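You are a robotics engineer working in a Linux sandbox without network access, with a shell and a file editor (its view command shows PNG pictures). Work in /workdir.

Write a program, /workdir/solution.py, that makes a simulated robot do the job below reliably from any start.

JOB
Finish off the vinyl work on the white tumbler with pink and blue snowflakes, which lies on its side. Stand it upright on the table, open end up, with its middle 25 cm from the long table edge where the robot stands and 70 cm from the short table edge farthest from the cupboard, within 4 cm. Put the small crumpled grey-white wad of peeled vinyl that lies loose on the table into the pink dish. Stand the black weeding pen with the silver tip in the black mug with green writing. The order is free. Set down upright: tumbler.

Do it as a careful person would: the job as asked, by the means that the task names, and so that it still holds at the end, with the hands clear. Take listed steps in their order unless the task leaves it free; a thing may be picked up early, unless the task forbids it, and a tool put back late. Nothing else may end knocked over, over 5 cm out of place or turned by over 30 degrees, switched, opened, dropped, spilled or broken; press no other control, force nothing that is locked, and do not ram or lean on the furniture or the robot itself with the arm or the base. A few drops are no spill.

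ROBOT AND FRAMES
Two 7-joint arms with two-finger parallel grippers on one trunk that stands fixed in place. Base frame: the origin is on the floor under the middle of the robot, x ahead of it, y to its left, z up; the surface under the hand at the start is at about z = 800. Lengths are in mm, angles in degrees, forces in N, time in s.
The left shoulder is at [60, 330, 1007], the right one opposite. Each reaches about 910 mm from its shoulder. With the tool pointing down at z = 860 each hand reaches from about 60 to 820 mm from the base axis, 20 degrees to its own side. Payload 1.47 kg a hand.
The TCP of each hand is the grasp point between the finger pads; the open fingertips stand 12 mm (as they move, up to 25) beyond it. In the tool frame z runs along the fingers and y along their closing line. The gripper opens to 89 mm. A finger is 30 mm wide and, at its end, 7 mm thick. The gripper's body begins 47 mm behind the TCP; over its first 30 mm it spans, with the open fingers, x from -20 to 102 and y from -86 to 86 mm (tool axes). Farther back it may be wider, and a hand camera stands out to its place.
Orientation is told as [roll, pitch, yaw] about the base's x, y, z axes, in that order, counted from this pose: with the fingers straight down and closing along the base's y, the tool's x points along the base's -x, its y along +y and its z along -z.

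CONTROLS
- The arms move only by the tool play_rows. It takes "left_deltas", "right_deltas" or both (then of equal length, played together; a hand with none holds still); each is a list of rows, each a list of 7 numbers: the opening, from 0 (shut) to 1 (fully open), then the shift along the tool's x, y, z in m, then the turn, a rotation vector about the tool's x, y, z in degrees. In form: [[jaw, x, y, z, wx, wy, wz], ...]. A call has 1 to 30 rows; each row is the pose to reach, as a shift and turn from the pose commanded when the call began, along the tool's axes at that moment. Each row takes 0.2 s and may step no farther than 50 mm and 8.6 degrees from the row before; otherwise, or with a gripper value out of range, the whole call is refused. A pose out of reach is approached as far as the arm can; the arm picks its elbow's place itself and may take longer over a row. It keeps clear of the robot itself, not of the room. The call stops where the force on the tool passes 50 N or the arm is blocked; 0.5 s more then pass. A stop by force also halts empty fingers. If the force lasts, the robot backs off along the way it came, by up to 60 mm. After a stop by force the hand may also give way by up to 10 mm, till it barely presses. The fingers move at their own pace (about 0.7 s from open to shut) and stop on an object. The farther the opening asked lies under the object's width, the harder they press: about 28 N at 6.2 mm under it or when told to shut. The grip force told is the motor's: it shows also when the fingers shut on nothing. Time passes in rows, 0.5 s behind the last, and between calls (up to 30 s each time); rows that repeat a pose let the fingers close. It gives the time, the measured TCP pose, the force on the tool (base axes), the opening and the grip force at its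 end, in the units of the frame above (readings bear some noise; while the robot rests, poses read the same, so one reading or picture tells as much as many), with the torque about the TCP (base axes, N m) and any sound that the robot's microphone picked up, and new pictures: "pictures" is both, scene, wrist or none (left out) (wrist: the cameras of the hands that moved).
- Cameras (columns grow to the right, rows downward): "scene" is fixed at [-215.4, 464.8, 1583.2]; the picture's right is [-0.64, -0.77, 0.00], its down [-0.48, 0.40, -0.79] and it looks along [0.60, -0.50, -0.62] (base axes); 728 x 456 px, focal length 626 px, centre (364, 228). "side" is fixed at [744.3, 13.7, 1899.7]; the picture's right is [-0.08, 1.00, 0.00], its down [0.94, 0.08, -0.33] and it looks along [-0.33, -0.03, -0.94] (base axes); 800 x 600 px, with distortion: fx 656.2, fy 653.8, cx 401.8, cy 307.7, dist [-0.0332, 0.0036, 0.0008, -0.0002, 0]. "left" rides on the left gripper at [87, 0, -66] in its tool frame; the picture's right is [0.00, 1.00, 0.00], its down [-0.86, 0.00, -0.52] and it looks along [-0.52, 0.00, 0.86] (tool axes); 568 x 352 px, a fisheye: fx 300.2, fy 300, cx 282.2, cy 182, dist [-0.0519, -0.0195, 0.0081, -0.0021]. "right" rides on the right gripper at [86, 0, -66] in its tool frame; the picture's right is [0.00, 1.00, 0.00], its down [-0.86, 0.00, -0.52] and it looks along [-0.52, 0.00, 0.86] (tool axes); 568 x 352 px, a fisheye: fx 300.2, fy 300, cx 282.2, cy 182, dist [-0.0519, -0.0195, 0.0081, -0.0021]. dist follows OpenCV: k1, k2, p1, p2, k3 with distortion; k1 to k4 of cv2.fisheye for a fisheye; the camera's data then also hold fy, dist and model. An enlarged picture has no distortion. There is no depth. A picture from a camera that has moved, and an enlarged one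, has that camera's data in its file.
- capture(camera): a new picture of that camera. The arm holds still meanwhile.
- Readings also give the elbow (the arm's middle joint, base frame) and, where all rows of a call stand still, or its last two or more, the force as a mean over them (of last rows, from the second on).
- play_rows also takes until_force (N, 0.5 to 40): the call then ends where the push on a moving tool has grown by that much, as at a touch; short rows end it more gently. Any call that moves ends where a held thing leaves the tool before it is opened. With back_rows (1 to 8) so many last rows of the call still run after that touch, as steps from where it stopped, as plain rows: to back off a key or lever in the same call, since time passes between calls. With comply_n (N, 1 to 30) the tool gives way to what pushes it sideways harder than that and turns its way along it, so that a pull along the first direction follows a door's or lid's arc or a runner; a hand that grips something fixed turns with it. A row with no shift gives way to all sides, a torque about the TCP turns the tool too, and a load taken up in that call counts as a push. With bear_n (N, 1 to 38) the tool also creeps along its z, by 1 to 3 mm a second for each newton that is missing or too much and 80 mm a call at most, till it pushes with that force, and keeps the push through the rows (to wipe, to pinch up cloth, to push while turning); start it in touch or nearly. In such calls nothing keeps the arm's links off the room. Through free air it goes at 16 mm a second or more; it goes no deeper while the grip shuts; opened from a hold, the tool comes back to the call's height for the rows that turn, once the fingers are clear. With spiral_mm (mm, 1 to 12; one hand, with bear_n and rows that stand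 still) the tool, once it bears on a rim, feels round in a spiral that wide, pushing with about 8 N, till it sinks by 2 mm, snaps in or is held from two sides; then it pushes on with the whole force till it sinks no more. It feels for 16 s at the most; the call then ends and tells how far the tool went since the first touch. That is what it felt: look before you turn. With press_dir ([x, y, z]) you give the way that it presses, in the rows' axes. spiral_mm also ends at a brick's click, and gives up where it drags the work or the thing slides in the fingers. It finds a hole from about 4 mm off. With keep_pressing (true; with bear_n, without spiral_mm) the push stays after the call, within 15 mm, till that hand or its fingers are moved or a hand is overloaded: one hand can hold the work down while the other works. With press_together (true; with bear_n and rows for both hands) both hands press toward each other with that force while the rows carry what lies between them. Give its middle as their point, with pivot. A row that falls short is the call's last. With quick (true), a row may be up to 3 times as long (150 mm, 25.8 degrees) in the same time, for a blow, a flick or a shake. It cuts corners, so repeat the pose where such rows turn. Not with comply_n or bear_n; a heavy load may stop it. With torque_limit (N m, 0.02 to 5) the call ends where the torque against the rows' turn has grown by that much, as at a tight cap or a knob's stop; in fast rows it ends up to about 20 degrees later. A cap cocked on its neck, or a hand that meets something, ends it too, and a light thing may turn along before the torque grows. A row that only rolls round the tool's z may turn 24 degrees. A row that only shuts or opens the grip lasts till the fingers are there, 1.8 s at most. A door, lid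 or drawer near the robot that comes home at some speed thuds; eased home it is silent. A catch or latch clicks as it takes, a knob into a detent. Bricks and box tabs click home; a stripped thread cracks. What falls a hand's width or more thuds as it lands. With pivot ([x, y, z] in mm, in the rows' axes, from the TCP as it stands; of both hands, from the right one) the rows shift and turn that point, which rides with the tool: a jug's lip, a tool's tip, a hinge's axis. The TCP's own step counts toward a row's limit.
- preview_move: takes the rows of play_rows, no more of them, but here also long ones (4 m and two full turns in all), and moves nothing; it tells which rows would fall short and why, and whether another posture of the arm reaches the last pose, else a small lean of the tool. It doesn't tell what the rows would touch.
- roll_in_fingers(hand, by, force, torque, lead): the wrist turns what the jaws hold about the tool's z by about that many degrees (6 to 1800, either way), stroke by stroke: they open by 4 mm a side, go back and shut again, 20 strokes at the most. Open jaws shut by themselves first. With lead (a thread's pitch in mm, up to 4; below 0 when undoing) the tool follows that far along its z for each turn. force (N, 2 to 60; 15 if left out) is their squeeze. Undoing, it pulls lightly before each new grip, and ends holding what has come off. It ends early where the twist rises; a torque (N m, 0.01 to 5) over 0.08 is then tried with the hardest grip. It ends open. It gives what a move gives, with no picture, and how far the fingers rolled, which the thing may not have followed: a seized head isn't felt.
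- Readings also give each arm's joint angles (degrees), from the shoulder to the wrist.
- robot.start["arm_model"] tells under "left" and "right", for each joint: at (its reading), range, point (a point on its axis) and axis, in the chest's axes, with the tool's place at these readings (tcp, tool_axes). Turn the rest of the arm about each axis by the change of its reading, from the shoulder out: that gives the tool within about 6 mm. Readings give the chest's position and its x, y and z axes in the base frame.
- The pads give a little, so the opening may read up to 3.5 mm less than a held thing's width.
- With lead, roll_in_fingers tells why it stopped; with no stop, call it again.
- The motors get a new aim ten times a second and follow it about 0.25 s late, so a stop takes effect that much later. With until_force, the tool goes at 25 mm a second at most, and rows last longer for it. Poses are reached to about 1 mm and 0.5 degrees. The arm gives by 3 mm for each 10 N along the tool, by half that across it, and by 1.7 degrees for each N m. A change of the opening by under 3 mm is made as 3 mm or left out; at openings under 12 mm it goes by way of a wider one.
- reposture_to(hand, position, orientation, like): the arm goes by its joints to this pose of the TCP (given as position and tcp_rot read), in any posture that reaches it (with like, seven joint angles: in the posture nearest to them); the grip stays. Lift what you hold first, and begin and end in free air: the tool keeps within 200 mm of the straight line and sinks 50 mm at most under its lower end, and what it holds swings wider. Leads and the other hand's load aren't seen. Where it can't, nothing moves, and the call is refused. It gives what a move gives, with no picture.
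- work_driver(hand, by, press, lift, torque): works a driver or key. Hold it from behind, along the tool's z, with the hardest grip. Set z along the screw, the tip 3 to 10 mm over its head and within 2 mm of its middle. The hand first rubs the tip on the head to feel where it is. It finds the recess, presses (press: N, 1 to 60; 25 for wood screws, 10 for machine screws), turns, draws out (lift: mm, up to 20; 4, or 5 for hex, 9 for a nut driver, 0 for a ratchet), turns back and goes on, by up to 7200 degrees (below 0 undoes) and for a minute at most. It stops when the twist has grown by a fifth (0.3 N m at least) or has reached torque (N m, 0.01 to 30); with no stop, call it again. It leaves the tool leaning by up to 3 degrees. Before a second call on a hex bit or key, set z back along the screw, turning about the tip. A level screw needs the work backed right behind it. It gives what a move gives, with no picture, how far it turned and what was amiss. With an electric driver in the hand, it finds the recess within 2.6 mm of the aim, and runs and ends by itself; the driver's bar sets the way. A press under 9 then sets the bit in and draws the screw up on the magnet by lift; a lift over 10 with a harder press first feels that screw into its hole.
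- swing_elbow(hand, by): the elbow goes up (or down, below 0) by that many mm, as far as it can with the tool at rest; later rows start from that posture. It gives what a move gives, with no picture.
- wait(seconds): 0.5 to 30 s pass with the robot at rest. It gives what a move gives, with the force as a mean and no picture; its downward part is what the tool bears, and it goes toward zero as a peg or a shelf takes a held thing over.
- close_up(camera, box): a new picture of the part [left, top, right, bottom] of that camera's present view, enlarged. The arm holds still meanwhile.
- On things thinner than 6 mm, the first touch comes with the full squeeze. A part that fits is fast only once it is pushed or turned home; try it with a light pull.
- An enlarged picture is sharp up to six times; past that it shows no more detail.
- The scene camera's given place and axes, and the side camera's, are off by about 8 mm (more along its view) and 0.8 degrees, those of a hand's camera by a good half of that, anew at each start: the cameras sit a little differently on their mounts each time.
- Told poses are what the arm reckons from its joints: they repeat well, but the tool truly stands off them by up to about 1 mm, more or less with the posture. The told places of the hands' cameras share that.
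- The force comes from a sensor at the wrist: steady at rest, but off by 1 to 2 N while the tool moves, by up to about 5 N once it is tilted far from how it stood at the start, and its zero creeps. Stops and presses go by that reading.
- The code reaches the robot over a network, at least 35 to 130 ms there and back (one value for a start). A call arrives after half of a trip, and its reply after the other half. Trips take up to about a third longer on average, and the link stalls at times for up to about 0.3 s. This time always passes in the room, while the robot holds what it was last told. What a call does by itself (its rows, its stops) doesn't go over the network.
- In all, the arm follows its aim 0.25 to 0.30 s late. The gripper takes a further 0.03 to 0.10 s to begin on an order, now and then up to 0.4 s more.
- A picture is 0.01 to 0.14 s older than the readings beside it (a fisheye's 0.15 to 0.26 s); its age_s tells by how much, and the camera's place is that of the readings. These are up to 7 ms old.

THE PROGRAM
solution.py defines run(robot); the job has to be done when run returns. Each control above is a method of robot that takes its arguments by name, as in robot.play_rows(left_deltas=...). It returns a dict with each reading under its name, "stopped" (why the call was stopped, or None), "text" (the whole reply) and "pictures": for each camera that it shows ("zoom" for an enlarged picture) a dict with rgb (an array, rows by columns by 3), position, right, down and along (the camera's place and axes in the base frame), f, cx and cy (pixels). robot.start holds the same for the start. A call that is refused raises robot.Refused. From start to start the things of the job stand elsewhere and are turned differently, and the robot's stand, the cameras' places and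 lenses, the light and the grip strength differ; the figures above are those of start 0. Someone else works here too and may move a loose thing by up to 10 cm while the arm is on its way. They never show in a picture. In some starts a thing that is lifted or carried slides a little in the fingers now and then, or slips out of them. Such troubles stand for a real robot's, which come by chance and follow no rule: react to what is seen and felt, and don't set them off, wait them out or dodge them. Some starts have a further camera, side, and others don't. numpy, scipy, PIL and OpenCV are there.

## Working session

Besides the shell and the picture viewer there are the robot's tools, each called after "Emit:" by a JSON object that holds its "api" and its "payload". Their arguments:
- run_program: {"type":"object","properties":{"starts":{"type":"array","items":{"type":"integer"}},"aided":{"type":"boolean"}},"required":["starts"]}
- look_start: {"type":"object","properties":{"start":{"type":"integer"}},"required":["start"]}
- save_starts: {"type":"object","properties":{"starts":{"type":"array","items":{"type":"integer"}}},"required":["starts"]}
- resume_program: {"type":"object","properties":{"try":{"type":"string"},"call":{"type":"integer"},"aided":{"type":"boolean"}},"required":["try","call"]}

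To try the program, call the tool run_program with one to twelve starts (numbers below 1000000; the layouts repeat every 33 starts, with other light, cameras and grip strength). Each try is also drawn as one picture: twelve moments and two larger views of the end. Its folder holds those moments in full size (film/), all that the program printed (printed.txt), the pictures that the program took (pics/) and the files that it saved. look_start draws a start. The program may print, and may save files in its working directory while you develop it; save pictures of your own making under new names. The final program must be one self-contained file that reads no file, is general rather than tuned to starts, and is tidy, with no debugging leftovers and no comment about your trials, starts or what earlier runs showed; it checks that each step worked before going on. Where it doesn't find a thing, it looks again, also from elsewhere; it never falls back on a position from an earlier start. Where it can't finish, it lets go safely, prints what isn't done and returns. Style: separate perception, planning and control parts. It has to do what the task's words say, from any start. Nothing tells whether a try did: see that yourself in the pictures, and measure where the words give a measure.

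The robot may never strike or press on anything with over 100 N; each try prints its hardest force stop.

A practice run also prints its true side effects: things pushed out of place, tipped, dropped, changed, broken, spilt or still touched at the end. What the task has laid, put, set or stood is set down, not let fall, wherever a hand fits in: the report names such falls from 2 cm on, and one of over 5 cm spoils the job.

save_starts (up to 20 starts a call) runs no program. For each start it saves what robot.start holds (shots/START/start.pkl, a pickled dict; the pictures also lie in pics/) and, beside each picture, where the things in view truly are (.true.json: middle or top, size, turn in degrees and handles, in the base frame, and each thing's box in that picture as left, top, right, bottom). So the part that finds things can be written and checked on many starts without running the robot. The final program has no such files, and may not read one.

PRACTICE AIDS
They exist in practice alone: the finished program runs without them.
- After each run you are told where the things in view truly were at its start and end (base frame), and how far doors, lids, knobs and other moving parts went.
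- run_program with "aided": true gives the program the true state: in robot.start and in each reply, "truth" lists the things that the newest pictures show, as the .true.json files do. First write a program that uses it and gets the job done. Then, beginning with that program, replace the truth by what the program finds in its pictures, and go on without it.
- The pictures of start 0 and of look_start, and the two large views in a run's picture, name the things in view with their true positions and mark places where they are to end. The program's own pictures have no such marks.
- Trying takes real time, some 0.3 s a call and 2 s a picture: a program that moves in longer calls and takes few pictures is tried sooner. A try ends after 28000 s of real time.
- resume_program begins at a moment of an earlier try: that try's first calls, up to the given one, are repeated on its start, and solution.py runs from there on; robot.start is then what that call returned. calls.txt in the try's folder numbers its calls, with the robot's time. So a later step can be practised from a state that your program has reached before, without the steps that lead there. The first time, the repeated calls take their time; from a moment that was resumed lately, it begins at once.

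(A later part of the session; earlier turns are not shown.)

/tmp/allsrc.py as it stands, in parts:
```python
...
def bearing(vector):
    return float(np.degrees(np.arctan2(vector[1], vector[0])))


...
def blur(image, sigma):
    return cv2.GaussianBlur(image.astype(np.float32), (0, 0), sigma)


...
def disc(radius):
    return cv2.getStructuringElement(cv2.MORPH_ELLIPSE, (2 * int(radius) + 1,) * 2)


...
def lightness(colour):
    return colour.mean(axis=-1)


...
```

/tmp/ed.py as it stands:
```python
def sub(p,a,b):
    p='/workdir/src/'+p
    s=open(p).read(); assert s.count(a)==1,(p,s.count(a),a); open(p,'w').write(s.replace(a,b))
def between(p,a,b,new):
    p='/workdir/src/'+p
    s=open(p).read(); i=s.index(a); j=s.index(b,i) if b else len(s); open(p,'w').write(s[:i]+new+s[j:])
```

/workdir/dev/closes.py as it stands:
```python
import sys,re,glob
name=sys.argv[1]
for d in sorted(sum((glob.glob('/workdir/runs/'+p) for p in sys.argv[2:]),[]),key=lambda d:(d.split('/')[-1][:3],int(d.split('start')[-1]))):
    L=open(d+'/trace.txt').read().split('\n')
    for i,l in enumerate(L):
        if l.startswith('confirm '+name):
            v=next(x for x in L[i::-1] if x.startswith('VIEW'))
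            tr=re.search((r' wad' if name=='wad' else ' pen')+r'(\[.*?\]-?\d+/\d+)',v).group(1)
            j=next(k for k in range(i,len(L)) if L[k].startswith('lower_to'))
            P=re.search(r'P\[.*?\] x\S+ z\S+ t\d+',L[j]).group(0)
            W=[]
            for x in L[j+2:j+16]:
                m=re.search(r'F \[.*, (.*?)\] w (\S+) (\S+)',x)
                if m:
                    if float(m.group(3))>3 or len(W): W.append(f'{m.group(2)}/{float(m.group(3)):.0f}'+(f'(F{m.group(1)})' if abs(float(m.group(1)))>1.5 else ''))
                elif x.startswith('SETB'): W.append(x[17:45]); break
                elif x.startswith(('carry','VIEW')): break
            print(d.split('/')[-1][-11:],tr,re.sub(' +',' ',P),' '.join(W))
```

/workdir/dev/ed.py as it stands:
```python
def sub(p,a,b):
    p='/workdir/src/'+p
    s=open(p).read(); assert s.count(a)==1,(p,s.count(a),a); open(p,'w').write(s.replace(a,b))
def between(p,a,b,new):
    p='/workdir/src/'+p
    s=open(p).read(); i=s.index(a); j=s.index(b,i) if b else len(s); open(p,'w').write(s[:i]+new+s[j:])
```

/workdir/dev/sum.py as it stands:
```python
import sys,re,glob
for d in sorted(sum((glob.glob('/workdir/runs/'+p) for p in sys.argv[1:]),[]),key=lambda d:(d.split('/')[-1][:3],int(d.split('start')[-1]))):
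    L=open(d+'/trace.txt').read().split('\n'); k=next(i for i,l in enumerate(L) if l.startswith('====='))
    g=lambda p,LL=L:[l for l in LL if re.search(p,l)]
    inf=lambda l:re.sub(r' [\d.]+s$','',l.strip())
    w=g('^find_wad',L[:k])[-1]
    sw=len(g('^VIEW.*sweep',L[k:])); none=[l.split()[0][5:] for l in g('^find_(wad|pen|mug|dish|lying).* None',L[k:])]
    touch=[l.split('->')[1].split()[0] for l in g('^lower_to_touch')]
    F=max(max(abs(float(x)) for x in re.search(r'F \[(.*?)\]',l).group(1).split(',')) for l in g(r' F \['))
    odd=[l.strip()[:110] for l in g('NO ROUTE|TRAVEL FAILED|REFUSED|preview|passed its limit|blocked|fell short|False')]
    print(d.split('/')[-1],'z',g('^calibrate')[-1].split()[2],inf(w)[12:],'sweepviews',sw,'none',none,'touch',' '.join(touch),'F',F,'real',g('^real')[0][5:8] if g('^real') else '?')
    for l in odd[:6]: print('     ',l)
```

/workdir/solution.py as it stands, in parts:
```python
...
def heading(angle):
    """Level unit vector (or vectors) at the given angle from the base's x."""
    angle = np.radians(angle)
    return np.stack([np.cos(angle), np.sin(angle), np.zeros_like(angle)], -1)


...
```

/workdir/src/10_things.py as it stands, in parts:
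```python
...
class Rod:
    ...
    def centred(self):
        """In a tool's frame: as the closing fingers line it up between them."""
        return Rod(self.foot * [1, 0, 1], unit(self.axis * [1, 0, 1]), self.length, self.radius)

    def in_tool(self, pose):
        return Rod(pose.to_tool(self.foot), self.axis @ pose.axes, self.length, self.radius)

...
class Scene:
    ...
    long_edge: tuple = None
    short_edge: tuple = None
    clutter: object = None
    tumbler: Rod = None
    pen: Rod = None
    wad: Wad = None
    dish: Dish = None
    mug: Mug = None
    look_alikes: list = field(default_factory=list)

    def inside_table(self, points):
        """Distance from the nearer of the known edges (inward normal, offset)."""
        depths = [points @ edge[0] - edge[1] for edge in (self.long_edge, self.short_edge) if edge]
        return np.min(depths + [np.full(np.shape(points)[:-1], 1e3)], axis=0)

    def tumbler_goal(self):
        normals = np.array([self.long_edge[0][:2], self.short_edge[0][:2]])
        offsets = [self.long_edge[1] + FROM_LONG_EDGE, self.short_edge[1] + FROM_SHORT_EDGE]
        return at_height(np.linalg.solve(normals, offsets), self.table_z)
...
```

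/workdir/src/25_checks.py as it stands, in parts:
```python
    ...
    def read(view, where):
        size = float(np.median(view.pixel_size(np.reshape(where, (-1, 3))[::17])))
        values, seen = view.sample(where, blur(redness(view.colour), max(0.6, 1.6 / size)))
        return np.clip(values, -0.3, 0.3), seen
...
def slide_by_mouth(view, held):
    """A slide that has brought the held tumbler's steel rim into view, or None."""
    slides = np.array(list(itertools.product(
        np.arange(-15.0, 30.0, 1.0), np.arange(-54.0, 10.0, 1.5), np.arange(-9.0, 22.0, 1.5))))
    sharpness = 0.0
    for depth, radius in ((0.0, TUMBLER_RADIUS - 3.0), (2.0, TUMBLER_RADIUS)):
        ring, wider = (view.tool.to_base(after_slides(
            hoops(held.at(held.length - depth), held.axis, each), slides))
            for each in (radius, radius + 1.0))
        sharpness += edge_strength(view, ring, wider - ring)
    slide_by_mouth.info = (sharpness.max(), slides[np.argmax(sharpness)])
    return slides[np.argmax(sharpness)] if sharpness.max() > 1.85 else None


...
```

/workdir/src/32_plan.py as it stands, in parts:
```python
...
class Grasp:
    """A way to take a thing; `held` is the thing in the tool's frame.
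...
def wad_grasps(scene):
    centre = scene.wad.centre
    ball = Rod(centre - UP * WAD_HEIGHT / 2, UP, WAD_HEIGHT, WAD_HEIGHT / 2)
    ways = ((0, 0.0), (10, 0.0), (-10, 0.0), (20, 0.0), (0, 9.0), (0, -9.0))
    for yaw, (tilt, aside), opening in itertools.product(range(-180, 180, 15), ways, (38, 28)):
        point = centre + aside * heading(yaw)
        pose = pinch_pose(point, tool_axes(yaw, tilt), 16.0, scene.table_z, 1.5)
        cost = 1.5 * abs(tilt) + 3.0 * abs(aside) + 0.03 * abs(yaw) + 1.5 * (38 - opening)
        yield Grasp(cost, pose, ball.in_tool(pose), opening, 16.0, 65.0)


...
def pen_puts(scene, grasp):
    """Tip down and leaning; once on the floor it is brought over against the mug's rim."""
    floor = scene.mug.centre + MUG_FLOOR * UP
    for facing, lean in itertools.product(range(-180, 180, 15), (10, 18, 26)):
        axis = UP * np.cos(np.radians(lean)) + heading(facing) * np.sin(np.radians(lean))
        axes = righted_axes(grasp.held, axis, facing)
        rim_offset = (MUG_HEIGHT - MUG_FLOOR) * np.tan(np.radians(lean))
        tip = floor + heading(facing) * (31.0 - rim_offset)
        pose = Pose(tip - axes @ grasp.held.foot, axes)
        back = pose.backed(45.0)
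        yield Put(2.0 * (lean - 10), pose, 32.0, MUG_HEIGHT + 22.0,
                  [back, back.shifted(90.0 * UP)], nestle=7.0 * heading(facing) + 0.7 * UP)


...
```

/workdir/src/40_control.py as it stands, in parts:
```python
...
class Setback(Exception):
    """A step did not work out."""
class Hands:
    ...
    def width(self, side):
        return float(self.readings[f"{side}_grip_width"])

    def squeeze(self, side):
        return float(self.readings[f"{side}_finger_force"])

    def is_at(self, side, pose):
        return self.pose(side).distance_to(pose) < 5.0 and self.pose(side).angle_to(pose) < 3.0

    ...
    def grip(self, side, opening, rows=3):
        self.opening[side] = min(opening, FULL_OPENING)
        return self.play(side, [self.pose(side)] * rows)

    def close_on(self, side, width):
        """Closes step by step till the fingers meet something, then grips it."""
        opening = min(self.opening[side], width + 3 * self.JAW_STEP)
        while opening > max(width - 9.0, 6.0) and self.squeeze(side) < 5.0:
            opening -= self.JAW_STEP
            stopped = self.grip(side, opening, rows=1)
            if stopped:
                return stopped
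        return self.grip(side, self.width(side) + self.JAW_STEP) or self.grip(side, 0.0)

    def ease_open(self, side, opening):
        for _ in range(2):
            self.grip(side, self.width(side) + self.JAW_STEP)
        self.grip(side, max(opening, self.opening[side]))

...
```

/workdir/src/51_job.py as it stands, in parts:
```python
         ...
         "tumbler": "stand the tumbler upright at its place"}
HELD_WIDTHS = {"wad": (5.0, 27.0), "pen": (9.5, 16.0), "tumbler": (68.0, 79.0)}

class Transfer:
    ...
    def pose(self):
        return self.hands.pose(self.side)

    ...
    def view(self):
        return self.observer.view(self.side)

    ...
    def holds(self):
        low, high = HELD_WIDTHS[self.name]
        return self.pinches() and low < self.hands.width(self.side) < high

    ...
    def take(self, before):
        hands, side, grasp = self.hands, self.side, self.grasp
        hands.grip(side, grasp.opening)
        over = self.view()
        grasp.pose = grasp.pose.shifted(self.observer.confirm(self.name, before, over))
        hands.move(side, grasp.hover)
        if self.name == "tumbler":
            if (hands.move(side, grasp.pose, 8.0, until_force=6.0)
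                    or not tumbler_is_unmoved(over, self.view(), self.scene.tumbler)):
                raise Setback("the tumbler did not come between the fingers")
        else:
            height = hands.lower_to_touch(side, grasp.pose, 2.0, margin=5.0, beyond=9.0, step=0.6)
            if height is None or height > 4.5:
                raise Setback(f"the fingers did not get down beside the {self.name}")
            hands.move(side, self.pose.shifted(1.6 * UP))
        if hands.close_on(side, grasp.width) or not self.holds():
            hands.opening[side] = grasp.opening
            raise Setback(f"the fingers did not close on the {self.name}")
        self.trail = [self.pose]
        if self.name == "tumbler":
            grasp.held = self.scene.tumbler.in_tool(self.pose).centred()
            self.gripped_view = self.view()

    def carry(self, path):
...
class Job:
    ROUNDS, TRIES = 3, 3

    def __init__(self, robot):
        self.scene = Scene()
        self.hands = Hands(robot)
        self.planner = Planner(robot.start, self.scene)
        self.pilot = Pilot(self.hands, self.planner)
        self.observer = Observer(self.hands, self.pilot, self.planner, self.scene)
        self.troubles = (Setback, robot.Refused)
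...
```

View /workdir/dev/a.png

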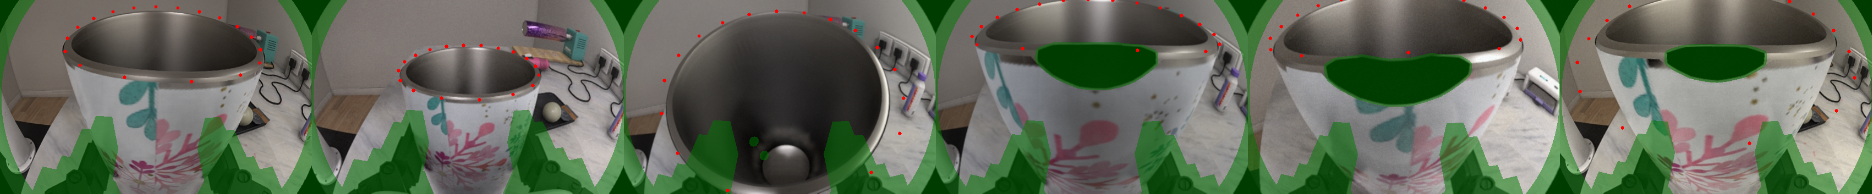

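```bash
cd /workdir && python3 - <<'E'
exec(open('dev/ed.py').read())
sub('25_checks.py','''    sharpness = 0.0
    for depth, radius in''','''    too_near = blur(lightness(view.colour), 1.5) < 0.07
    view.clear[cv2.dilate(np.uint8(too_near), disc(7)) > 0] = 0
    sharpness = 0.0
    for depth, radius in''')
sub('25_checks.py','sharpness.max() > 1.85','sharpness.max() > 2.0')
sub('10_things.py','''    look_alikes: list = field(default_factory=list)
''','''    look_alikes: list = field(default_factory=list)
    wad_rolls_at: float = None  # the yaw of a pinch under which the wad began to roll
''')
sub('32_plan.py','''        yield Grasp(cost, pose, ball.in_tool(pose), opening, 16.0, 65.0)
''','''        if scene.wad_rolls_at is not None:
            cost += 100.0 * np.cos(np.radians(yaw - scene.wad_rolls_at)) ** 2
        yield Grasp(cost, pose, ball.in_tool(pose), opening, 16.0, 65.0)
''')
between('40_control.py','    def close_on(','    def ease_open','''    def feel_for(self, side, width):
        """Closes step by step till the fingers meet something of about this width."""
        opening, stopped = min(self.opening[side], width + 3 * self.JAW_STEP), None
        while opening > max(width - 9.0, 6.0) and self.squeeze(side) < 5.0 and not stopped:
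            opening -= self.JAW_STEP
            stopped = self.grip(side, opening, rows=1)
        return stopped

    def clamp(self, side):
        """Lets what the fingers have met settle between them, then grips it fully."""
        return self.grip(side, self.width(side) + self.JAW_STEP) or self.grip(side, 0.0)

''')
sub('40_control.py','''    def is_at(self''','''    def upward_force(self, side):
        return float(self.readings[f"{side}_ft_force"][2])

    def is_at(self''')
sub('51_job.py','''        if hands.close_on(side, grasp.width) or not self.holds():
            hands.opening[side] = grasp.opening
            raise Setback(f"the fingers did not close on the {self.name}")
        self.trail = [self.pose]
        if self.name == "tumbler":
            grasp.held = self.scene.tumbler.in_tool(self.pose).centred()
            self.gripped_view = self.view()
''','''        try:
            self.close_fingers()
        except Setback:
            hands.opening[side] = grasp.opening
            raise
        self.trail = [self.pose]
        if self.name == "tumbler":
            grasp.held = self.scene.tumbler.in_tool(self.pose).centred()
            self.gripped_view = self.view()

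    def close_fingers(self):
        """A wad that pushes the fingers up would squirt out: it is taken crosswise instead."""
        hands, side, scene = self.hands, self.side, self.scene
        unloaded = hands.upward_force(side)
        stopped = hands.feel_for(side, self.grasp.width)
        if self.name == "wad":
            rolls = stopped or hands.upward_force(side) > unloaded + 1.5
            if rolls and scene.wad_rolls_at is None:
                scene.wad_rolls_at = bearing(self.pose.axes[:, 0])
                raise Setback("the wad began to roll between the fingers")
            scene.wad_rolls_at = None
        if stopped or hands.clamp(side) or not self.holds():
            raise Setback(f"the fingers did not close on the {self.name}")
''')
sub('51_job.py','ROUNDS, TRIES = 3, 3','ROUNDS, TRIES = 3, 4')
E
python3 dev/closes.py pen '011_*' '012_*' '015_*' '016_*' | cut -c1-200; awk '/===== pen/{f=1} /===== tumbler/{f=0} f' runs/016_start17/trace.txt | grep -A16 'confirm pen' | head -40 | cut -c1-170
```

```text
011_start0 [248,9,807]-90/90 P[293. 9.3 830.8] x-1 z179 t6 13.2/17 17.2/0 13.2/28 13.2/28
011_start1 [248,-91,807]-90/90 P[294. -91.8 828.1] x-1 z179 t6 13.1/17 16.0/0 13.1/28 13.1/28
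011_start2 [298,9,807]-90/90 P[342. 9. 827.6] x-0 z180 t6 12.0/17 16.1/0 12.0/28 12.0/28
011_start3 [248,9,807]-90/90 P[292. 8.3 829.8] x-1 z179 t6 12.1/15 15.2/0 12.1/28 12.1/28
011_start4 [248,-41,807]-90/90 P[292. -39.7 828.8] x-1 z179 t6 13.3/3 12.8/19 15.9/0 13.3/28 13.3/28
011_start5 [248,-41,807]-90/90 P[277. -41.4 827.2] x-1 z179 t6 11.9/13 14.8/0 11.9/28 11.9/28
012_start4 [248,-41,807]-90/90 P[293. -39.7 827.6] x-1 z179 t6 12.8/16 15.9/0 12.8/28 12.8/28
012_start5 [248,-41,807]-90/90 P[293. -41.7 827.2] x-1 z179 t6 13.3/20(F2.2) 17.1/0 13.3/28 13.3/28
012_start5 [250,-62,805]84/90 P[294.2 -65.8 827.2] x-6 z174 t6 14.8/16 18.3/0 11.9/28(F2.7) 11.9/27
012_start6 [248,-41,807]-90/90 P[291. -41.7 828.1] x-1 z179 t6 12.9/18 16.7/0 11.9/28 11.9/27
012_start7 [298,-91,807]-90/90 P[345. -90.8 828. ] x-1 z179 t6 13.3/17 17.3/0 13.3/22 13.3/22
012_start8 [298,-41,807]-90/90 P[343. -40.7 827.4] x-1 z179 t6 12.7/18 16.1/0 12.0/28 12.0/28
012_start9 [298,-41,807]-90/90 P[342. -41.7 829. ] x-1 z179 t6 13.1/25 16.3/0 13.1/28 13.1/28
015_start10 [248,-41,807]-90/90 P[291. -40.7 829.3] x-1 z179 t6 13.2/18 16.3/0 13.2/28 13.2/28
015_start11 [248,-41,807]-90/90 P[293. -41.7 828.1] x-1 z179 t6 13.1/18 16.7/0 12.8/27 12.8/28
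015_start12 [248,-41,807]-90/90 P[292. -40.7 827.7] x-1 z179 t6 12.0/17 15.2/0 12.0/24 12.0/24
015_start13 [248,9,807]-90/90 P[291. 10. 828.5] x-0 z180 t6 12.8/15 16.1/0 12.1/28 12.1/28
015_start14 [248,-41,807]-90/90 P[293. -40.7 828.9] x-1 z179 t6 13.2/25 16.4/0 13.2/28 13.2/28
015_start15 [298,-91,807]-90/90 P[264.5 -91.4 832.2] x-1 z-1 t35 11.5/16 14.7/0 11.5/28 11.5/28 11.5/28
015_start15 [339,-1,807]-90/90 P[382.2 -0.5 829.6] x-1 z179 t6 13.2/17 17.2/0 12.0/28 12.0/28
016_start16 [298,-41,807]-90/90 P[326. -39.4 827.1] x-1 z179 t6 12.1/15 15.1/0 12.1/28 12.1/28
016_start17 [248,9,807]-90/90 P[292. 8.3 827.8] x-1 z179 t6 0.0/23 35.9/0 35.9/0 the fingers did not close on
016_start17 [273,65,805]86/90 P[316.9 61. 827.8] x-3 z177 t6 15.2/16 18.3/0 14.8/28 0.0/21 0.0/21 the pen slipped out of the f
016_start17 [274,40,805]85/90 P[317.4 36.8 827.8] x-5 z175 t6 12.1/13(F3.0) 15.2/0 15.2/28 15.2/28
016_start18 [248,-41,807]-90/90 P[292. -39.7 828.1] x-1 z179 t6 11.9/15 15.1/0 11.9/28 11.9/28
016_start19 [248,-91,807]-90/90 P[292. -89.7 828.7] x-1 z179 t6 11.9/14 15.0/0 11.9/28 11.9/28
016_start20 [248,-41,807]-90/90 P[293. -39.7 827.3] x-1 z179 t6 12.3/16 15.2/0 11.7/28 11.7/28
016_start21 [248,-41,807]-90/90 P[292. -40. 827.3] x-0 z180 t6 12.0/18 15.2/0 12.0/20 12.0/20
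016_start22 [248,-91,807]-90/90 P[290.5 -89.3 825.9] x1 z0 t0 12.0/16 15.6/0 11.6/28 11.6/28
confirm pen -> [-0. -1.  0.]  
  # 128 172.7 play l 1 [299.1, 8.7, 892.1] F [-0.1, -0.3, -0.4] w 35.5 0.1 
  # 129 175.6 play l 8 [292.2, 7.5, 832.8] F [0.5, 0.1, -0.3] w 35.5 0.1 
  # 130 178.6 play l 24 [292.1, 8.0, 826.7] F [0.3, -0.5, 0.4] w 35.5 0.0 stopped in row 12 (left hand): the force on the tool changed by as much as was asked; the 
lower_to_touch left P[292.    8.3 827.8] x-1 z179 t6 -> -1.06  4.6s
  # 131 179.3 play l 1 [291.7, 7.9, 827.5] F [0.2, -0.2, -0.3] w 35.5 0.1 
  # 132 180.3 play l 1 [291.9, 7.9, 828.7] F [0.2, -0.3, -0.6] w 18.3 0.1 
  # 133 181.6 play l 1 [291.8, 7.9, 828.7] F [0.0, -0.4, -0.5] w 15.6 0.0 
  # 134 182.3 play l 1 [291.8, 7.9, 828.7] F [0.0, -0.3, -0.5] w 11.7 0.1 
  # 135 183.6 play l 1 [291.8, 7.9, 828.7] F [-0.1, -0.2, -0.4] w 8.6 0.0 
  # 136 184.8 play l 1 [291.8, 7.9, 828.7] F [-0.1, -0.3, -0.4] w 4.7 0.0 
  # 137 186.0 play l 3 [291.9, 7.9, 828.7] F [-0.1, -0.3, -0.2] w 7.4 0.1 
  # 138 187.3 play l 3 [291.8, 7.9, 828.7] F [-0.1, -0.2, -0.3] w 0.0 23.1 
  # 139 188.9 play l 3 [291.8, 7.9, 828.7] F [-0.2, -0.2, -0.3] w 35.9 0.0 
  # 140 190.6 play l 5 [298.5, 8.8, 892.4] F [0.1, -0.1, 0.0] w 35.9 0.1 
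SETBACK Setback('the fingers did not close on the pen')
===== pen
--
confirm pen -> [-0.  -0.9  0. ]  
  # 164 217.4 play l 1 [323.8, 60.6, 892.6] F [0.1, -0.1, -0.1] w 36.3 0.1 
  # 165 220.3 play l 8 [316.2, 60.9, 832.6] F [0.1, 0.0, 0.0] w 36.3 0.0 
  # 166 223.5 play l 24 [317.7, 61.1, 826.5] F [-0.1, 0.2, 0.3] w 36.3 0.0 stopped in row 13 (left hand): the force on the tool changed by as much as was asked; the 
lower_to_touch left P[316.9  61.  827.8] x-3 z177 t6 -> -1.26  4.6s
  # 167 224.3 play l 1 [316.9, 60.9, 827.6] F [0.1, 0.1, -0.4] w 36.3 0.1 
  # 168 225.2 play l 1 [317.1, 61.0, 827.7] F [0.2, 0.3, -0.2] w 19.1 0.1 
  # 169 226.0 play l 1 [317.1, 61.0, 827.7] F [0.1, 0.1, -0.2] w 15.2 0.1 
  # 170 227.3 play l 1 [317.1, 61.0, 827.6] F [0.1, 0.1, -0.3] w 15.2 16.3 
  # 171 228.7 play l 3 [317.1, 61.0, 827.6] F [0.0, 0.0, -0.5] w 18.3 0.0 
  # 172 230.0 play l 3 [317.1, 61.0, 827.7] F [0.0, 0.2, -0.1] w 14.8 27.9 
  # 173 231.2 play l 3 [317.6, 60.3, 858.4] F [0.2, -0.1, -0.5] w 0.0 20.9 stopped in row 3 (left hand): the held thing left the tool; the commanded pose is now the 
     IN pen [-37.   22.   57.5] tilt 90 z 796.0
  # 174 233.5 play l 9 [317.5, 60.1, 988.8] F [0.4, 0.2, -0.3] w 0.0 20.9 
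     IN pen [-23.4  21.1 187.3] tilt 90 z 796.0
SETBACK Setback('the pen slipped out of the fingers')
  # 176 236.0 play l 8 [427.4, -103.5, 1057.3] F [-0.2, -0.2, -0.6] w 0.0 21.0 
--
confirm pen -> [-0.2 -1.7  0. ]  
  # 192 254.0 play l 1 [324.8, 36.8, 893.1] F [0.4, 0.1, -0.5] w 35.9 0.0 
  # 193 257.1 play l 8 [316.9, 36.7, 832.5] F [0.2, 0.1, 0.0] w 35.9 0.1 
  # 194 259.9 play l 23 [316.9, 36.8, 826.6] F [0.2, 0.2, 0.0] w 35.9 0.0 stopped in row 11 (left hand): the force on the tool changed by as much as was asked; the 
```

```bash
cd /workdir && python3 - <<'E'
exec(open('dev/ed.py').read())
sub('32_plan.py','nestle=7.0 * heading(facing)','nestle=4.0 * heading(facing)')
sub('51_job.py','"pen": (9.5, 16.0)','"pen": (9.5, 18.0)')
E
cat src/*.py exp/spy.py > solution.py; python3 -c "import solution"
```

```text
(no output)
```

Emit:
{"api": "run_program", "payload": {"starts": [18,34,35,36,37,38], "aided": true}}

```text
start 18: the program ran to its end; ended at 288 s after 216 calls; force stops 0; side effects: none; picture: runs/020_start18/film.png
truly, at the start (base frame, mm): snowflake tumbler middle [638.0, 113.0, 837.0], turned -111.0 degrees; craft table top [630.0, 100.0, 800.0], turned -90.0 degrees; vinyl wad middle [492.0, -61.0, 806.0], turned -145.0 degrees; scrap dish middle [424.0, -178.0, 815.0], turned -60.0 degrees; weeding pen middle [248.0, -41.0, 807.0], turned -90.0 degrees; steel mug middle [241.0, -259.0, 844.0], turned -114.0 degrees; vinyl overhang middle [542.0, 151.0, 836.0], its own corners [[537.0, 152.0, 800.0], [537.0, 152.0, 800.0], [546.0, 149.0, 800.0], [546.0, 149.0, 800.0]], 39% lying open; vinyl wad middle [432.0, -191.0, 811.0], turned -60.0 degrees
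truly, at the end (base frame, mm): snowflake tumbler middle [428.0, 250.0, 903.0], turned -1.0 degrees; craft table top [630.0, 100.0, 800.0], turned -90.0 degrees; vinyl wad middle [417.0, -169.0, 810.0], turned -144.0 degrees; scrap dish middle [424.0, -178.0, 815.0], turned -60.0 degrees; weeding pen middle [263.0, -298.0, 876.0], turned -134.0 degrees; steel mug middle [243.0, -263.0, 844.0], turned -116.0 degrees; epoxy cup middle [485.0, 600.0, 831.0], turned -90.0 degrees; weeding pen button middle [267.0, -311.0, 942.0], slid to -0.0 (shut 0.0, open 5.0); resin ball middle [502.0, 429.0, 823.0], turned -90.0 degrees; paint brush middle [545.0, -530.0, 804.0], turned -2.0 degrees; microfibre cloth middle [543.0, -657.0, 803.0], its own corners [[466.0, -583.0, 803.0], [470.0, -730.0, 805.0], [617.0, -730.0, 804.0], [613.0, -583.0, 803.0]], 100% lying open; vinyl squeegee middle [490.0, -451.0, 805.0], turned -82.0 degrees; epoxy brush middle [465.0, 790.0, 804.0], turned -87.0 degrees; heat gun switch middle [639.0, 685.0, 857.0], turned to -12.0 degrees (shut -12.0, open 12.0); eye bolt middle [550.0, 434.0, 808.0], turned 100.0 degrees; heat gun middle [613.0, 685.0, 827.0], turned -90.0 degrees
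truly, parts that move: UV lamp key slides from 0 (shut) to 2 (open) mm: -0 at the start, -0 to -0 on the way, -0 at the end; heat gun switch turns from -12 (shut) to 12 (open) degrees: -12 at the start, -12 to -12 on the way, -12 at the end; weeding pen button slides from 0 (shut) to 5 (open) mm: -0 at the start, -0 to -0 on the way, -0 at the end; kitchen scale tare button slides from 0 (shut) to 2 (open) mm: -0 at the start, -0 to -0 on the way, -0 at the end
Setback: the wad began to roll between the fingers
Done: put the wad of vinyl into the pink dish
Done: stand the weeding pen in the black mug
Done: stand the tumbler upright at its place

start 34: the program ran to its end; ended at 297 s after 204 calls; force stops 0; side effects: none; picture: runs/020_start34/film.png
truly, at the start (base frame, mm): snowflake tumbler middle [638.0, 63.0, 837.0], turned -112.0 degrees; vinyl wad middle [471.0, 98.0, 806.0], turned 177.0 degrees; scrap dish middle [428.0, -118.0, 815.0], turned 55.0 degrees; weeding pen middle [248.0, -91.0, 807.0], turned -90.0 degrees; steel mug middle [250.0, -459.0, 844.0], turned -43.0 degrees; vinyl overhang middle [542.0, 101.0, 836.0], its own corners [[537.0, 102.0, 800.0], [538.0, 102.0, 800.0], [546.0, 99.0, 800.0], [546.0, 99.0, 800.0]], 39% lying open; weeding pen button middle [315.0, -90.0, 806.0], slid to -0.0 (shut 0.0, open 5.0); vinyl wad middle [436.0, -106.0, 811.0], turned 55.0 degrees; tumbler cradle middle [545.0, -370.0, 821.0], turned -90.0 degrees
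truly, at the end (base frame, mm): snowflake tumbler middle [431.0, 200.0, 903.0], turned -14.0 degrees; craft table top [630.0, 50.0, 800.0], turned -90.0 degrees; vinyl wad middle [424.0, -130.0, 810.0], turned 106.0 degrees; scrap dish middle [428.0, -118.0, 815.0], turned 55.0 degrees; weeding pen middle [252.0, -476.0, 876.0], turned -158.0 degrees; steel mug middle [250.0, -460.0, 844.0], turned -44.0 degrees; weeding pen button middle [250.0, -489.0, 942.0], slid to -0.0 (shut 0.0, open 5.0); epoxy cup middle [485.0, 550.0, 831.0], turned -90.0 degrees; vinyl squeegee middle [490.0, -501.0, 805.0], turned -82.0 degrees; epoxy brush middle [465.0, 740.0, 804.0], turned -87.0 degrees; paint brush middle [545.0, -580.0, 804.0], turned -2.0 degrees; microfibre cloth middle [543.0, -708.0, 803.0], its own corners [[466.0, -633.0, 803.0], [470.0, -780.0, 805.0], [617.0, -780.0, 804.0], [613.0, -633.0, 803.0]], 100% lying open; heat gun switch middle [639.0, 635.0, 857.0], turned to -12.0 degrees (shut -12.0, open 12.0); resin ball middle [502.0, 379.0, 823.0], turned -90.0 degrees; heat gun middle [613.0, 635.0, 827.0], turned -90.0 degrees; eye bolt middle [550.0, 384.0, 808.0], turned 100.0 degrees
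truly, parts that move: weeding pen button slides from 0 (shut) to 5 (open) mm: -0 at the start, -0 to -0 on the way, -0 at the end; UV lamp key slides from 0 (shut) to 2 (open) mm: -0 at the start, -0 to -0 on the way, -0 at the end; heat gun switch turns from -12 (shut) to 12 (open) degrees: -12 at the start, -12 to -12 on the way, -12 at the end
Done: put the wad of vinyl into the pink dish
Done: stand the weeding pen in the black mug
Done: stand the tumbler upright at its place

start 35: the program ran to its end; ended at 338 s after 259 calls; force stops 0; side effects: none; picture: runs/020_start35/film.png
truly, at the start (base frame, mm): snowflake tumbler middle [688.0, 163.0, 837.0], turned -112.0 degrees; craft table top [680.0, 150.0, 800.0], turned -90.0 degrees; vinyl wad middle [580.0, 58.0, 806.0], turned -123.0 degrees; scrap dish middle [529.0, -63.0, 815.0], turned 117.0 degrees; weeding pen middle [298.0, 9.0, 807.0], turned -90.0 degrees; steel mug middle [310.0, -161.0, 844.0], turned 38.0 degrees; vinyl wad middle [522.0, -50.0, 811.0], turned 117.0 degrees; vinyl overhang middle [592.0, 201.0, 836.0], its own corners [[588.0, 202.0, 800.0], [588.0, 202.0, 800.0], [596.0, 199.0, 800.0], [596.0, 199.0, 800.0]], 39% lying open
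truly, at the end (base frame, mm): snowflake tumbler middle [480.0, 301.0, 903.0], turned -25.0 degrees; craft table top [680.0, 150.0, 800.0], turned -90.0 degrees; vinyl wad middle [533.0, -72.0, 810.0], turned -157.0 degrees; scrap dish middle [529.0, -63.0, 815.0], turned 117.0 degrees; weeding pen middle [321.0, -167.0, 875.0], turned -107.0 degrees; steel mug middle [310.0, -161.0, 844.0], turned 38.0 degrees; epoxy cup middle [535.0, 650.0, 831.0], turned -90.0 degrees; short vinyl strip middle [465.0, 332.0, 873.0], its own corners [[447.0, 318.0, 818.0], [483.0, 338.0, 930.0], [488.0, 337.0, 928.0], [450.0, 322.0, 816.0]], 24% lying open; resin ball middle [552.0, 479.0, 823.0], turned -90.0 degrees; microfibre cloth middle [593.0, -608.0, 803.0], its own corners [[516.0, -533.0, 803.0], [520.0, -680.0, 805.0], [667.0, -680.0, 804.0], [663.0, -533.0, 803.0]], 100% lying open; long vinyl strip middle [512.0, 315.0, 877.0], its own corners [[517.0, 297.0, 925.0], [504.0, 328.0, 814.0], [500.0, 332.0, 816.0], [517.0, 302.0, 927.0]], 20% lying open; eye bolt middle [600.0, 484.0, 808.0], turned 100.0 degrees; paint brush middle [595.0, -480.0, 804.0], turned -2.0 degrees; vinyl squeegee middle [540.0, -401.0, 805.0], turned -82.0 degrees; epoxy brush middle [515.0, 840.0, 804.0], turned -87.0 degrees
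truly, parts that move: weeding pen button slides from 0 (shut) to 5 (open) mm: -0 at the start, -0 to -0 on the way, -0 at the end; UV lamp key slides from 0 (shut) to 2 (open) mm: -0 at the start, -0 to -0 on the way, -0 at the end; heat gun switch turns from -12 (shut) to 12 (open) degrees: -12 at the start, -12 to -12 on the way, -12 at the end; kitchen scale tare button slides from 0 (shut) to 2 (open) mm: -0 at the start, -0 to -0 on the way, -0 at the end; UV lamp tray slides from 0 (shut) to 85 (open) mm: 0 at the start, 0 to 0 on the way, 0 at the end
Setback: the tumbler slipped out of the fingers
Done: put the wad of vinyl into the pink dish
Done: stand the weeding pen in the black mug
Done: stand the tumbler upright at its place

start 36: the program ran to its end; ended at 292 s after 197 calls; force stops 0; side effects: none; picture: runs/020_start36/film.png
truly, at the start (base frame, mm): snowflake tumbler middle [638.0, 163.0, 837.0], turned -111.0 degrees; craft table top [630.0, 150.0, 800.0], turned -90.0 degrees; vinyl wad middle [302.0, -59.0, 806.0], turned -76.0 degrees; scrap dish middle [402.0, 85.0, 815.0], turned 40.0 degrees; weeding pen middle [248.0, 9.0, 807.0], turned -90.0 degrees; steel mug middle [371.0, -220.0, 844.0], turned -149.0 degrees; weeding pen button middle [315.0, 10.0, 806.0], slid to -0.0 (shut 0.0, open 5.0); vinyl wad middle [413.0, 95.0, 811.0], turned 40.0 degrees; vinyl overhang middle [542.0, 201.0, 836.0], its own corners [[537.0, 202.0, 800.0], [537.0, 202.0, 800.0], [546.0, 199.0, 800.0], [546.0, 199.0, 800.0]], 39% lying open; tumbler cradle middle [545.0, -270.0, 821.0], turned -90.0 degrees; blank tumbler middle [695.0, -275.0, 902.0], turned -90.0 degrees; long vinyl strip middle [603.0, 149.0, 812.0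], its own corners [[644.0, 121.0, 826.0], [550.0, 185.0, 802.0], [554.0, 189.0, 801.0], [645.0, 121.0, 821.0]], 100% lying open; vinyl squeegee middle [490.0, -401.0, 805.0], turned -82.0 degrees; resin ball middle [502.0, 479.0, 823.0], turned -90.0 degrees
truly, at the end (base frame, mm): snowflake tumbler middle [430.0, 300.0, 903.0], turned 16.0 degrees; craft table top [630.0, 150.0, 800.0], turned -90.0 degrees; vinyl wad middle [390.0, 77.0, 810.0], turned -86.0 degrees; scrap dish middle [402.0, 85.0, 815.0], turned 40.0 degrees; weeding pen middle [394.0, -261.0, 876.0], turned -120.0 degrees; steel mug middle [371.0, -221.0, 844.0], turned -149.0 degrees; epoxy cup middle [485.0, 650.0, 831.0], turned -90.0 degrees; resin ball middle [502.0, 479.0, 823.0], turned -90.0 degrees; weeding pen button middle [401.0, -272.0, 942.0], slid to -0.0 (shut 0.0, open 5.0); microfibre cloth middle [543.0, -607.0, 803.0], its own corners [[466.0, -533.0, 803.0], [470.0, -680.0, 805.0], [617.0, -680.0, 804.0], [613.0, -533.0, 803.0]], 100% lying open; eye bolt middle [550.0, 484.0, 808.0], turned 100.0 degrees; paint brush middle [545.0, -480.0, 804.0], turned -2.0 degrees; vinyl squeegee middle [490.0, -401.0, 805.0], turned -82.0 degrees; epoxy brush middle [465.0, 840.0, 804.0], turned -87.0 degrees; heat gun switch middle [639.0, 735.0, 857.0], turned to -12.0 degrees (shut -12.0, open 12.0); resin ball middle [620.0, 473.0, 826.0], turned -90.0 degrees
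truly, parts that move: weeding pen button slides from 0 (shut) to 5 (open) mm: -0 at the start, -0 to -0 on the way, -0 at the end; UV lamp key slides from 0 (shut) to 2 (open) mm: -0 at the start, -0 to -0 on the way, -0 at the end; heat gun switch turns from -12 (shut) to 12 (open) degrees: -12 at the start, -12 to -12 on the way, -12 at the end; kitchen scale tare button slides from 0 (shut) to 2 (open) mm: -0 at the start, -0 to -0 on the way, -0 at the end
Done: put the wad of vinyl into the pink dish
Done: stand the weeding pen in the black mug
Done: stand the tumbler upright at its place

start 37: the program ran to its end; ended at 293 s after 216 calls; force stops 0; side effects: none; picture: runs/020_start37/film.png
truly, at the start (base frame, mm): snowflake tumbler middle [638.0, 113.0, 837.0], turned -112.0 degrees; craft table top [630.0, 100.0, 800.0], turned -90.0 degrees; vinyl wad middle [402.0, 117.0, 806.0], turned 156.0 degrees; scrap dish middle [379.0, -131.0, 815.0], turned -94.0 degrees; weeding pen middle [248.0, -41.0, 807.0], turned -90.0 degrees; steel mug middle [355.0, -337.0, 844.0], turned -135.0 degrees; vinyl overhang middle [542.0, 151.0, 836.0], its own corners [[537.0, 152.0, 800.0], [538.0, 152.0, 800.0], [546.0, 149.0, 800.0], [546.0, 149.0, 800.0]], 39% lying open; vinyl wad middle [378.0, -146.0, 811.0], turned -94.0 degrees; weeding pen button middle [315.0, -40.0, 806.0], slid to -0.0 (shut 0.0, open 5.0); resin ball middle [502.0, 429.0, 823.0], turned -90.0 degrees; tumbler cradle middle [545.0, -320.0, 821.0], turned -90.0 degrees; eye bolt middle [550.0, 434.0, 808.0], turned 100.0 degrees; resin ball middle [620.0, 423.0, 826.0], turned -90.0 degrees
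truly, at the end (base frame, mm): snowflake tumbler middle [431.0, 250.0, 903.0], turned 0.0 degrees; craft table top [630.0, 100.0, 800.0], turned -90.0 degrees; vinyl wad middle [381.0, -118.0, 810.0], turned 97.0 degrees; scrap dish middle [379.0, -131.0, 815.0], turned -94.0 degrees; weeding pen middle [387.0, -371.0, 876.0], turned -106.0 degrees; steel mug middle [356.0, -337.0, 844.0], turned -135.0 degrees; weeding pen button middle [396.0, -379.0, 942.0], slid to -0.0 (shut 0.0, open 5.0); epoxy cup middle [485.0, 600.0, 831.0], turned -90.0 degrees; resin ball middle [502.0, 429.0, 823.0], turned -90.0 degrees; paint brush middle [545.0, -530.0, 804.0], turned -2.0 degrees; microfibre cloth middle [543.0, -658.0, 803.0], its own corners [[466.0, -583.0, 803.0], [470.0, -730.0, 805.0], [617.0, -730.0, 804.0], [613.0, -583.0, 803.0]], 100% lying open; vinyl squeegee middle [490.0, -451.0, 805.0], turned -82.0 degrees; epoxy brush middle [465.0, 790.0, 804.0], turned -87.0 degrees; heat gun switch middle [639.0, 685.0, 857.0], turned to -12.0 degrees (shut -12.0, open 12.0); eye bolt middle [550.0, 434.0, 808.0], turned 100.0 degrees; heat gun middle [613.0, 685.0, 827.0], turned -90.0 degrees
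truly, parts that move: weeding pen button slides from 0 (shut) to 5 (open) mm: -0 at the start, -0 to -0 on the way, -0 at the end; UV lamp key slides from 0 (shut) to 2 (open) mm: -0 at the start, -0 to -0 on the way, -0 at the end; heat gun switch turns from -12 (shut) to 12 (open) degrees: -12 at the start, -12 to -12 on the way, -12 at the end; kitchen scale tare button slides from 0 (shut) to 2 (open) mm: -0 at the start, -0 to -0 on the way, -0 at the end
Done: put the wad of vinyl into the pink dish
Done: stand the weeding pen in the black mug
Done: stand the tumbler upright at its place

start 38: the program ran to its end; ended at 296 s after 204 calls; force stops 0; side effects: none; picture: runs/020_start38/film.png
truly, at the start (base frame, mm): snowflake tumbler middle [638.0, 113.0, 837.0], turned -112.0 degrees; craft table top [630.0, 100.0, 800.0], turned -90.0 degrees; vinyl wad middle [320.0, 2.0, 806.0], turned -48.0 degrees; scrap dish middle [574.0, -67.0, 815.0], turned -46.0 degrees; weeding pen middle [248.0, -41.0, 807.0], turned -90.0 degrees; steel mug middle [321.0, -244.0, 844.0], turned 69.0 degrees; weeding pen button middle [315.0, -40.0, 806.0], slid to -0.0 (shut 0.0, open 5.0); vinyl overhang middle [542.0, 151.0, 836.0], its own corners [[537.0, 152.0, 800.0], [538.0, 152.0, 800.0], [546.0, 149.0, 800.0], [546.0, 149.0, 800.0]], 39% lying open; tumbler cradle middle [545.0, -320.0, 821.0], turned -90.0 degrees; vinyl wad middle [585.0, -77.0, 811.0], turned -46.0 degrees
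truly, at the end (base frame, mm): snowflake tumbler middle [430.0, 248.0, 903.0], turned 0.0 degrees; craft table top [630.0, 100.0, 800.0], turned -90.0 degrees; vinyl wad middle [561.0, -59.0, 810.0], turned 25.0 degrees; scrap dish middle [574.0, -67.0, 815.0], turned -46.0 degrees; weeding pen middle [321.0, -268.0, 875.0], turned -122.0 degrees; steel mug middle [321.0, -248.0, 844.0], turned 74.0 degrees; epoxy cup middle [485.0, 600.0, 831.0], turned -90.0 degrees; weeding pen button middle [328.0, -280.0, 941.0], slid to -0.0 (shut 0.0, open 5.0); resin ball middle [502.0, 429.0, 823.0], turned -90.0 degrees; paint brush middle [545.0, -530.0, 804.0], turned -2.0 degrees; microfibre cloth middle [543.0, -658.0, 803.0], its own corners [[466.0, -583.0, 803.0], [470.0, -730.0, 805.0], [617.0, -730.0, 804.0], [613.0, -583.0, 803.0]], 100% lying open; vinyl squeegee middle [490.0, -451.0, 805.0], turned -82.0 degrees; epoxy brush middle [465.0, 790.0, 804.0], turned -87.0 degrees; heat gun switch middle [639.0, 685.0, 857.0], turned to -12.0 degrees (shut -12.0, open 12.0); eye bolt middle [550.0, 434.0, 808.0], turned 100.0 degrees; heat gun middle [613.0, 685.0, 827.0], turned -90.0 degrees
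truly, parts that move: weeding pen button slides from 0 (shut) to 5 (open) mm: -0 at the start, -0 to -0 on the way, -0 at the end; UV lamp key slides from 0 (shut) to 2 (open) mm: -0 at the start, -0 to -0 on the way, -0 at the end; heat gun switch turns from -12 (shut) to 12 (open) degrees: -12 at the start, -12 to -12 on the way, -12 at the end; kitchen scale tare button slides from 0 (shut) to 2 (open) mm: -0 at the start, -0 to -0 on the way, -0 at the end
Done: put the wad of vinyl into the pink dish
Done: stand the weeding pen in the black mug
Done: stand the tumbler upright at its place
```

```bash
cd /workdir && python3 dev/sum.py '020_*' | grep -v foot_is_open; python3 dev/closes.py wad '020_*'; grep -h 'slide_by' runs/020_*/trace.txt
```

```text
020_start18 z 800 [492.  -60.  805.7] (0.061 0.032) sweepviews 0 none [] touch -1.73 -1.93 None -1.44 -0.934 1.08 F 6.0 real 381
020_start34 z 800 [470.  100.  806.1] (0.079 0.035) sweepviews 0 none [] touch -2.25 None -1.86 0.748 -2.23 F 3.0 real 384
020_start35 z 799 [580.   58.  805.1] (0.085 0.032) sweepviews 0 none [] touch -1.42 None -0.231 -1.22 38.2 -0.872 F 8.8 real 470
      is_in_place tumbler -> False  5.0s
020_start36 z 801 [304.  -58.  807.1] (0.069 0.035) sweepviews 0 none [] touch -2.81 None -2.42 -1.31 -2.8 F 5.3 real 390
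020_start37 z 799 [402. 118. 805.] (0.081 0.041) sweepviews 0 none [] touch -1.27 None -1.08 0.425 -0.878 F 2.7 real 384
020_start38 z 800 [322.    2.  805.9] (0.068 0.037) sweepviews 0 none [] touch -2.41 None -2.02 -0.309 -0.334 F 3.4 real 392
020_start18 [492,-61,806]-145/0 P[491.5 -60.6 826.4] x30 z0 t0 14.9/17(F2.5) 37.5/0 37.5/0 the wad began to roll betwee
020_start18 [492,-61,806]-143/0 P[491. -59. 826.4] x120 z0 t0 16.7/18 20.8/0 16.7/28 16.7/28 16.7/28
020_start34 [471,98,806]177/0 P[471.5 96.4 826.9] x-45 z0 t0 14.0/16 17.3/0 14.0/26 14.0/27 14.0/27
020_start35 [580,58,806]-123/0 P[580. 57.5 825.8] x-30 z0 t0 16.3/18 19.2/0 16.3/20 16.3/20 16.3/20
020_start36 [302,-59,806]-76/0 P[304.5 -58.4 827.8] x30 z0 t0 15.6/19 19.2/0 15.6/23 15.6/23 15.6/23
020_start37 [402,117,806]156/0 P[402.5 116. 825.8] x-30 z0 t0 15.6/5 15.2/18 18.2/0 15.2/22 15.2/22 15.2/22
020_start38 [320,2,806]-48/0 P[321.4 1.5 826.6] x75 z0 t0 13.7/21 17.1/0 13.7/21 13.7/21 13.7/21
slide_by_print -> [ 0.  -0.8  0.8] (0.923 [ 0.  -0.8  0.8]) 
slide_by_print -> [ 0.  -0.8  0. ] (0.959 [ 0.  -0.8  0. ]) 
slide_by_print -> [ 0.8 -0.8  0.8] (0.946 [ 0.8 -0.8  0.8]) 
slide_by_print -> [ 1.5 -0.8  0.8] (0.935 [ 1.5 -0.8  0.8]) 
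slide_by_print -> [-0.8 -1.5  0. ] (0.96 [-0.8 -1.5  0. ]) 
slide_by_print -> [ 0.8 -0.8 -0.8] (0.974 [ 0.8 -0.8 -0.8]) 
```

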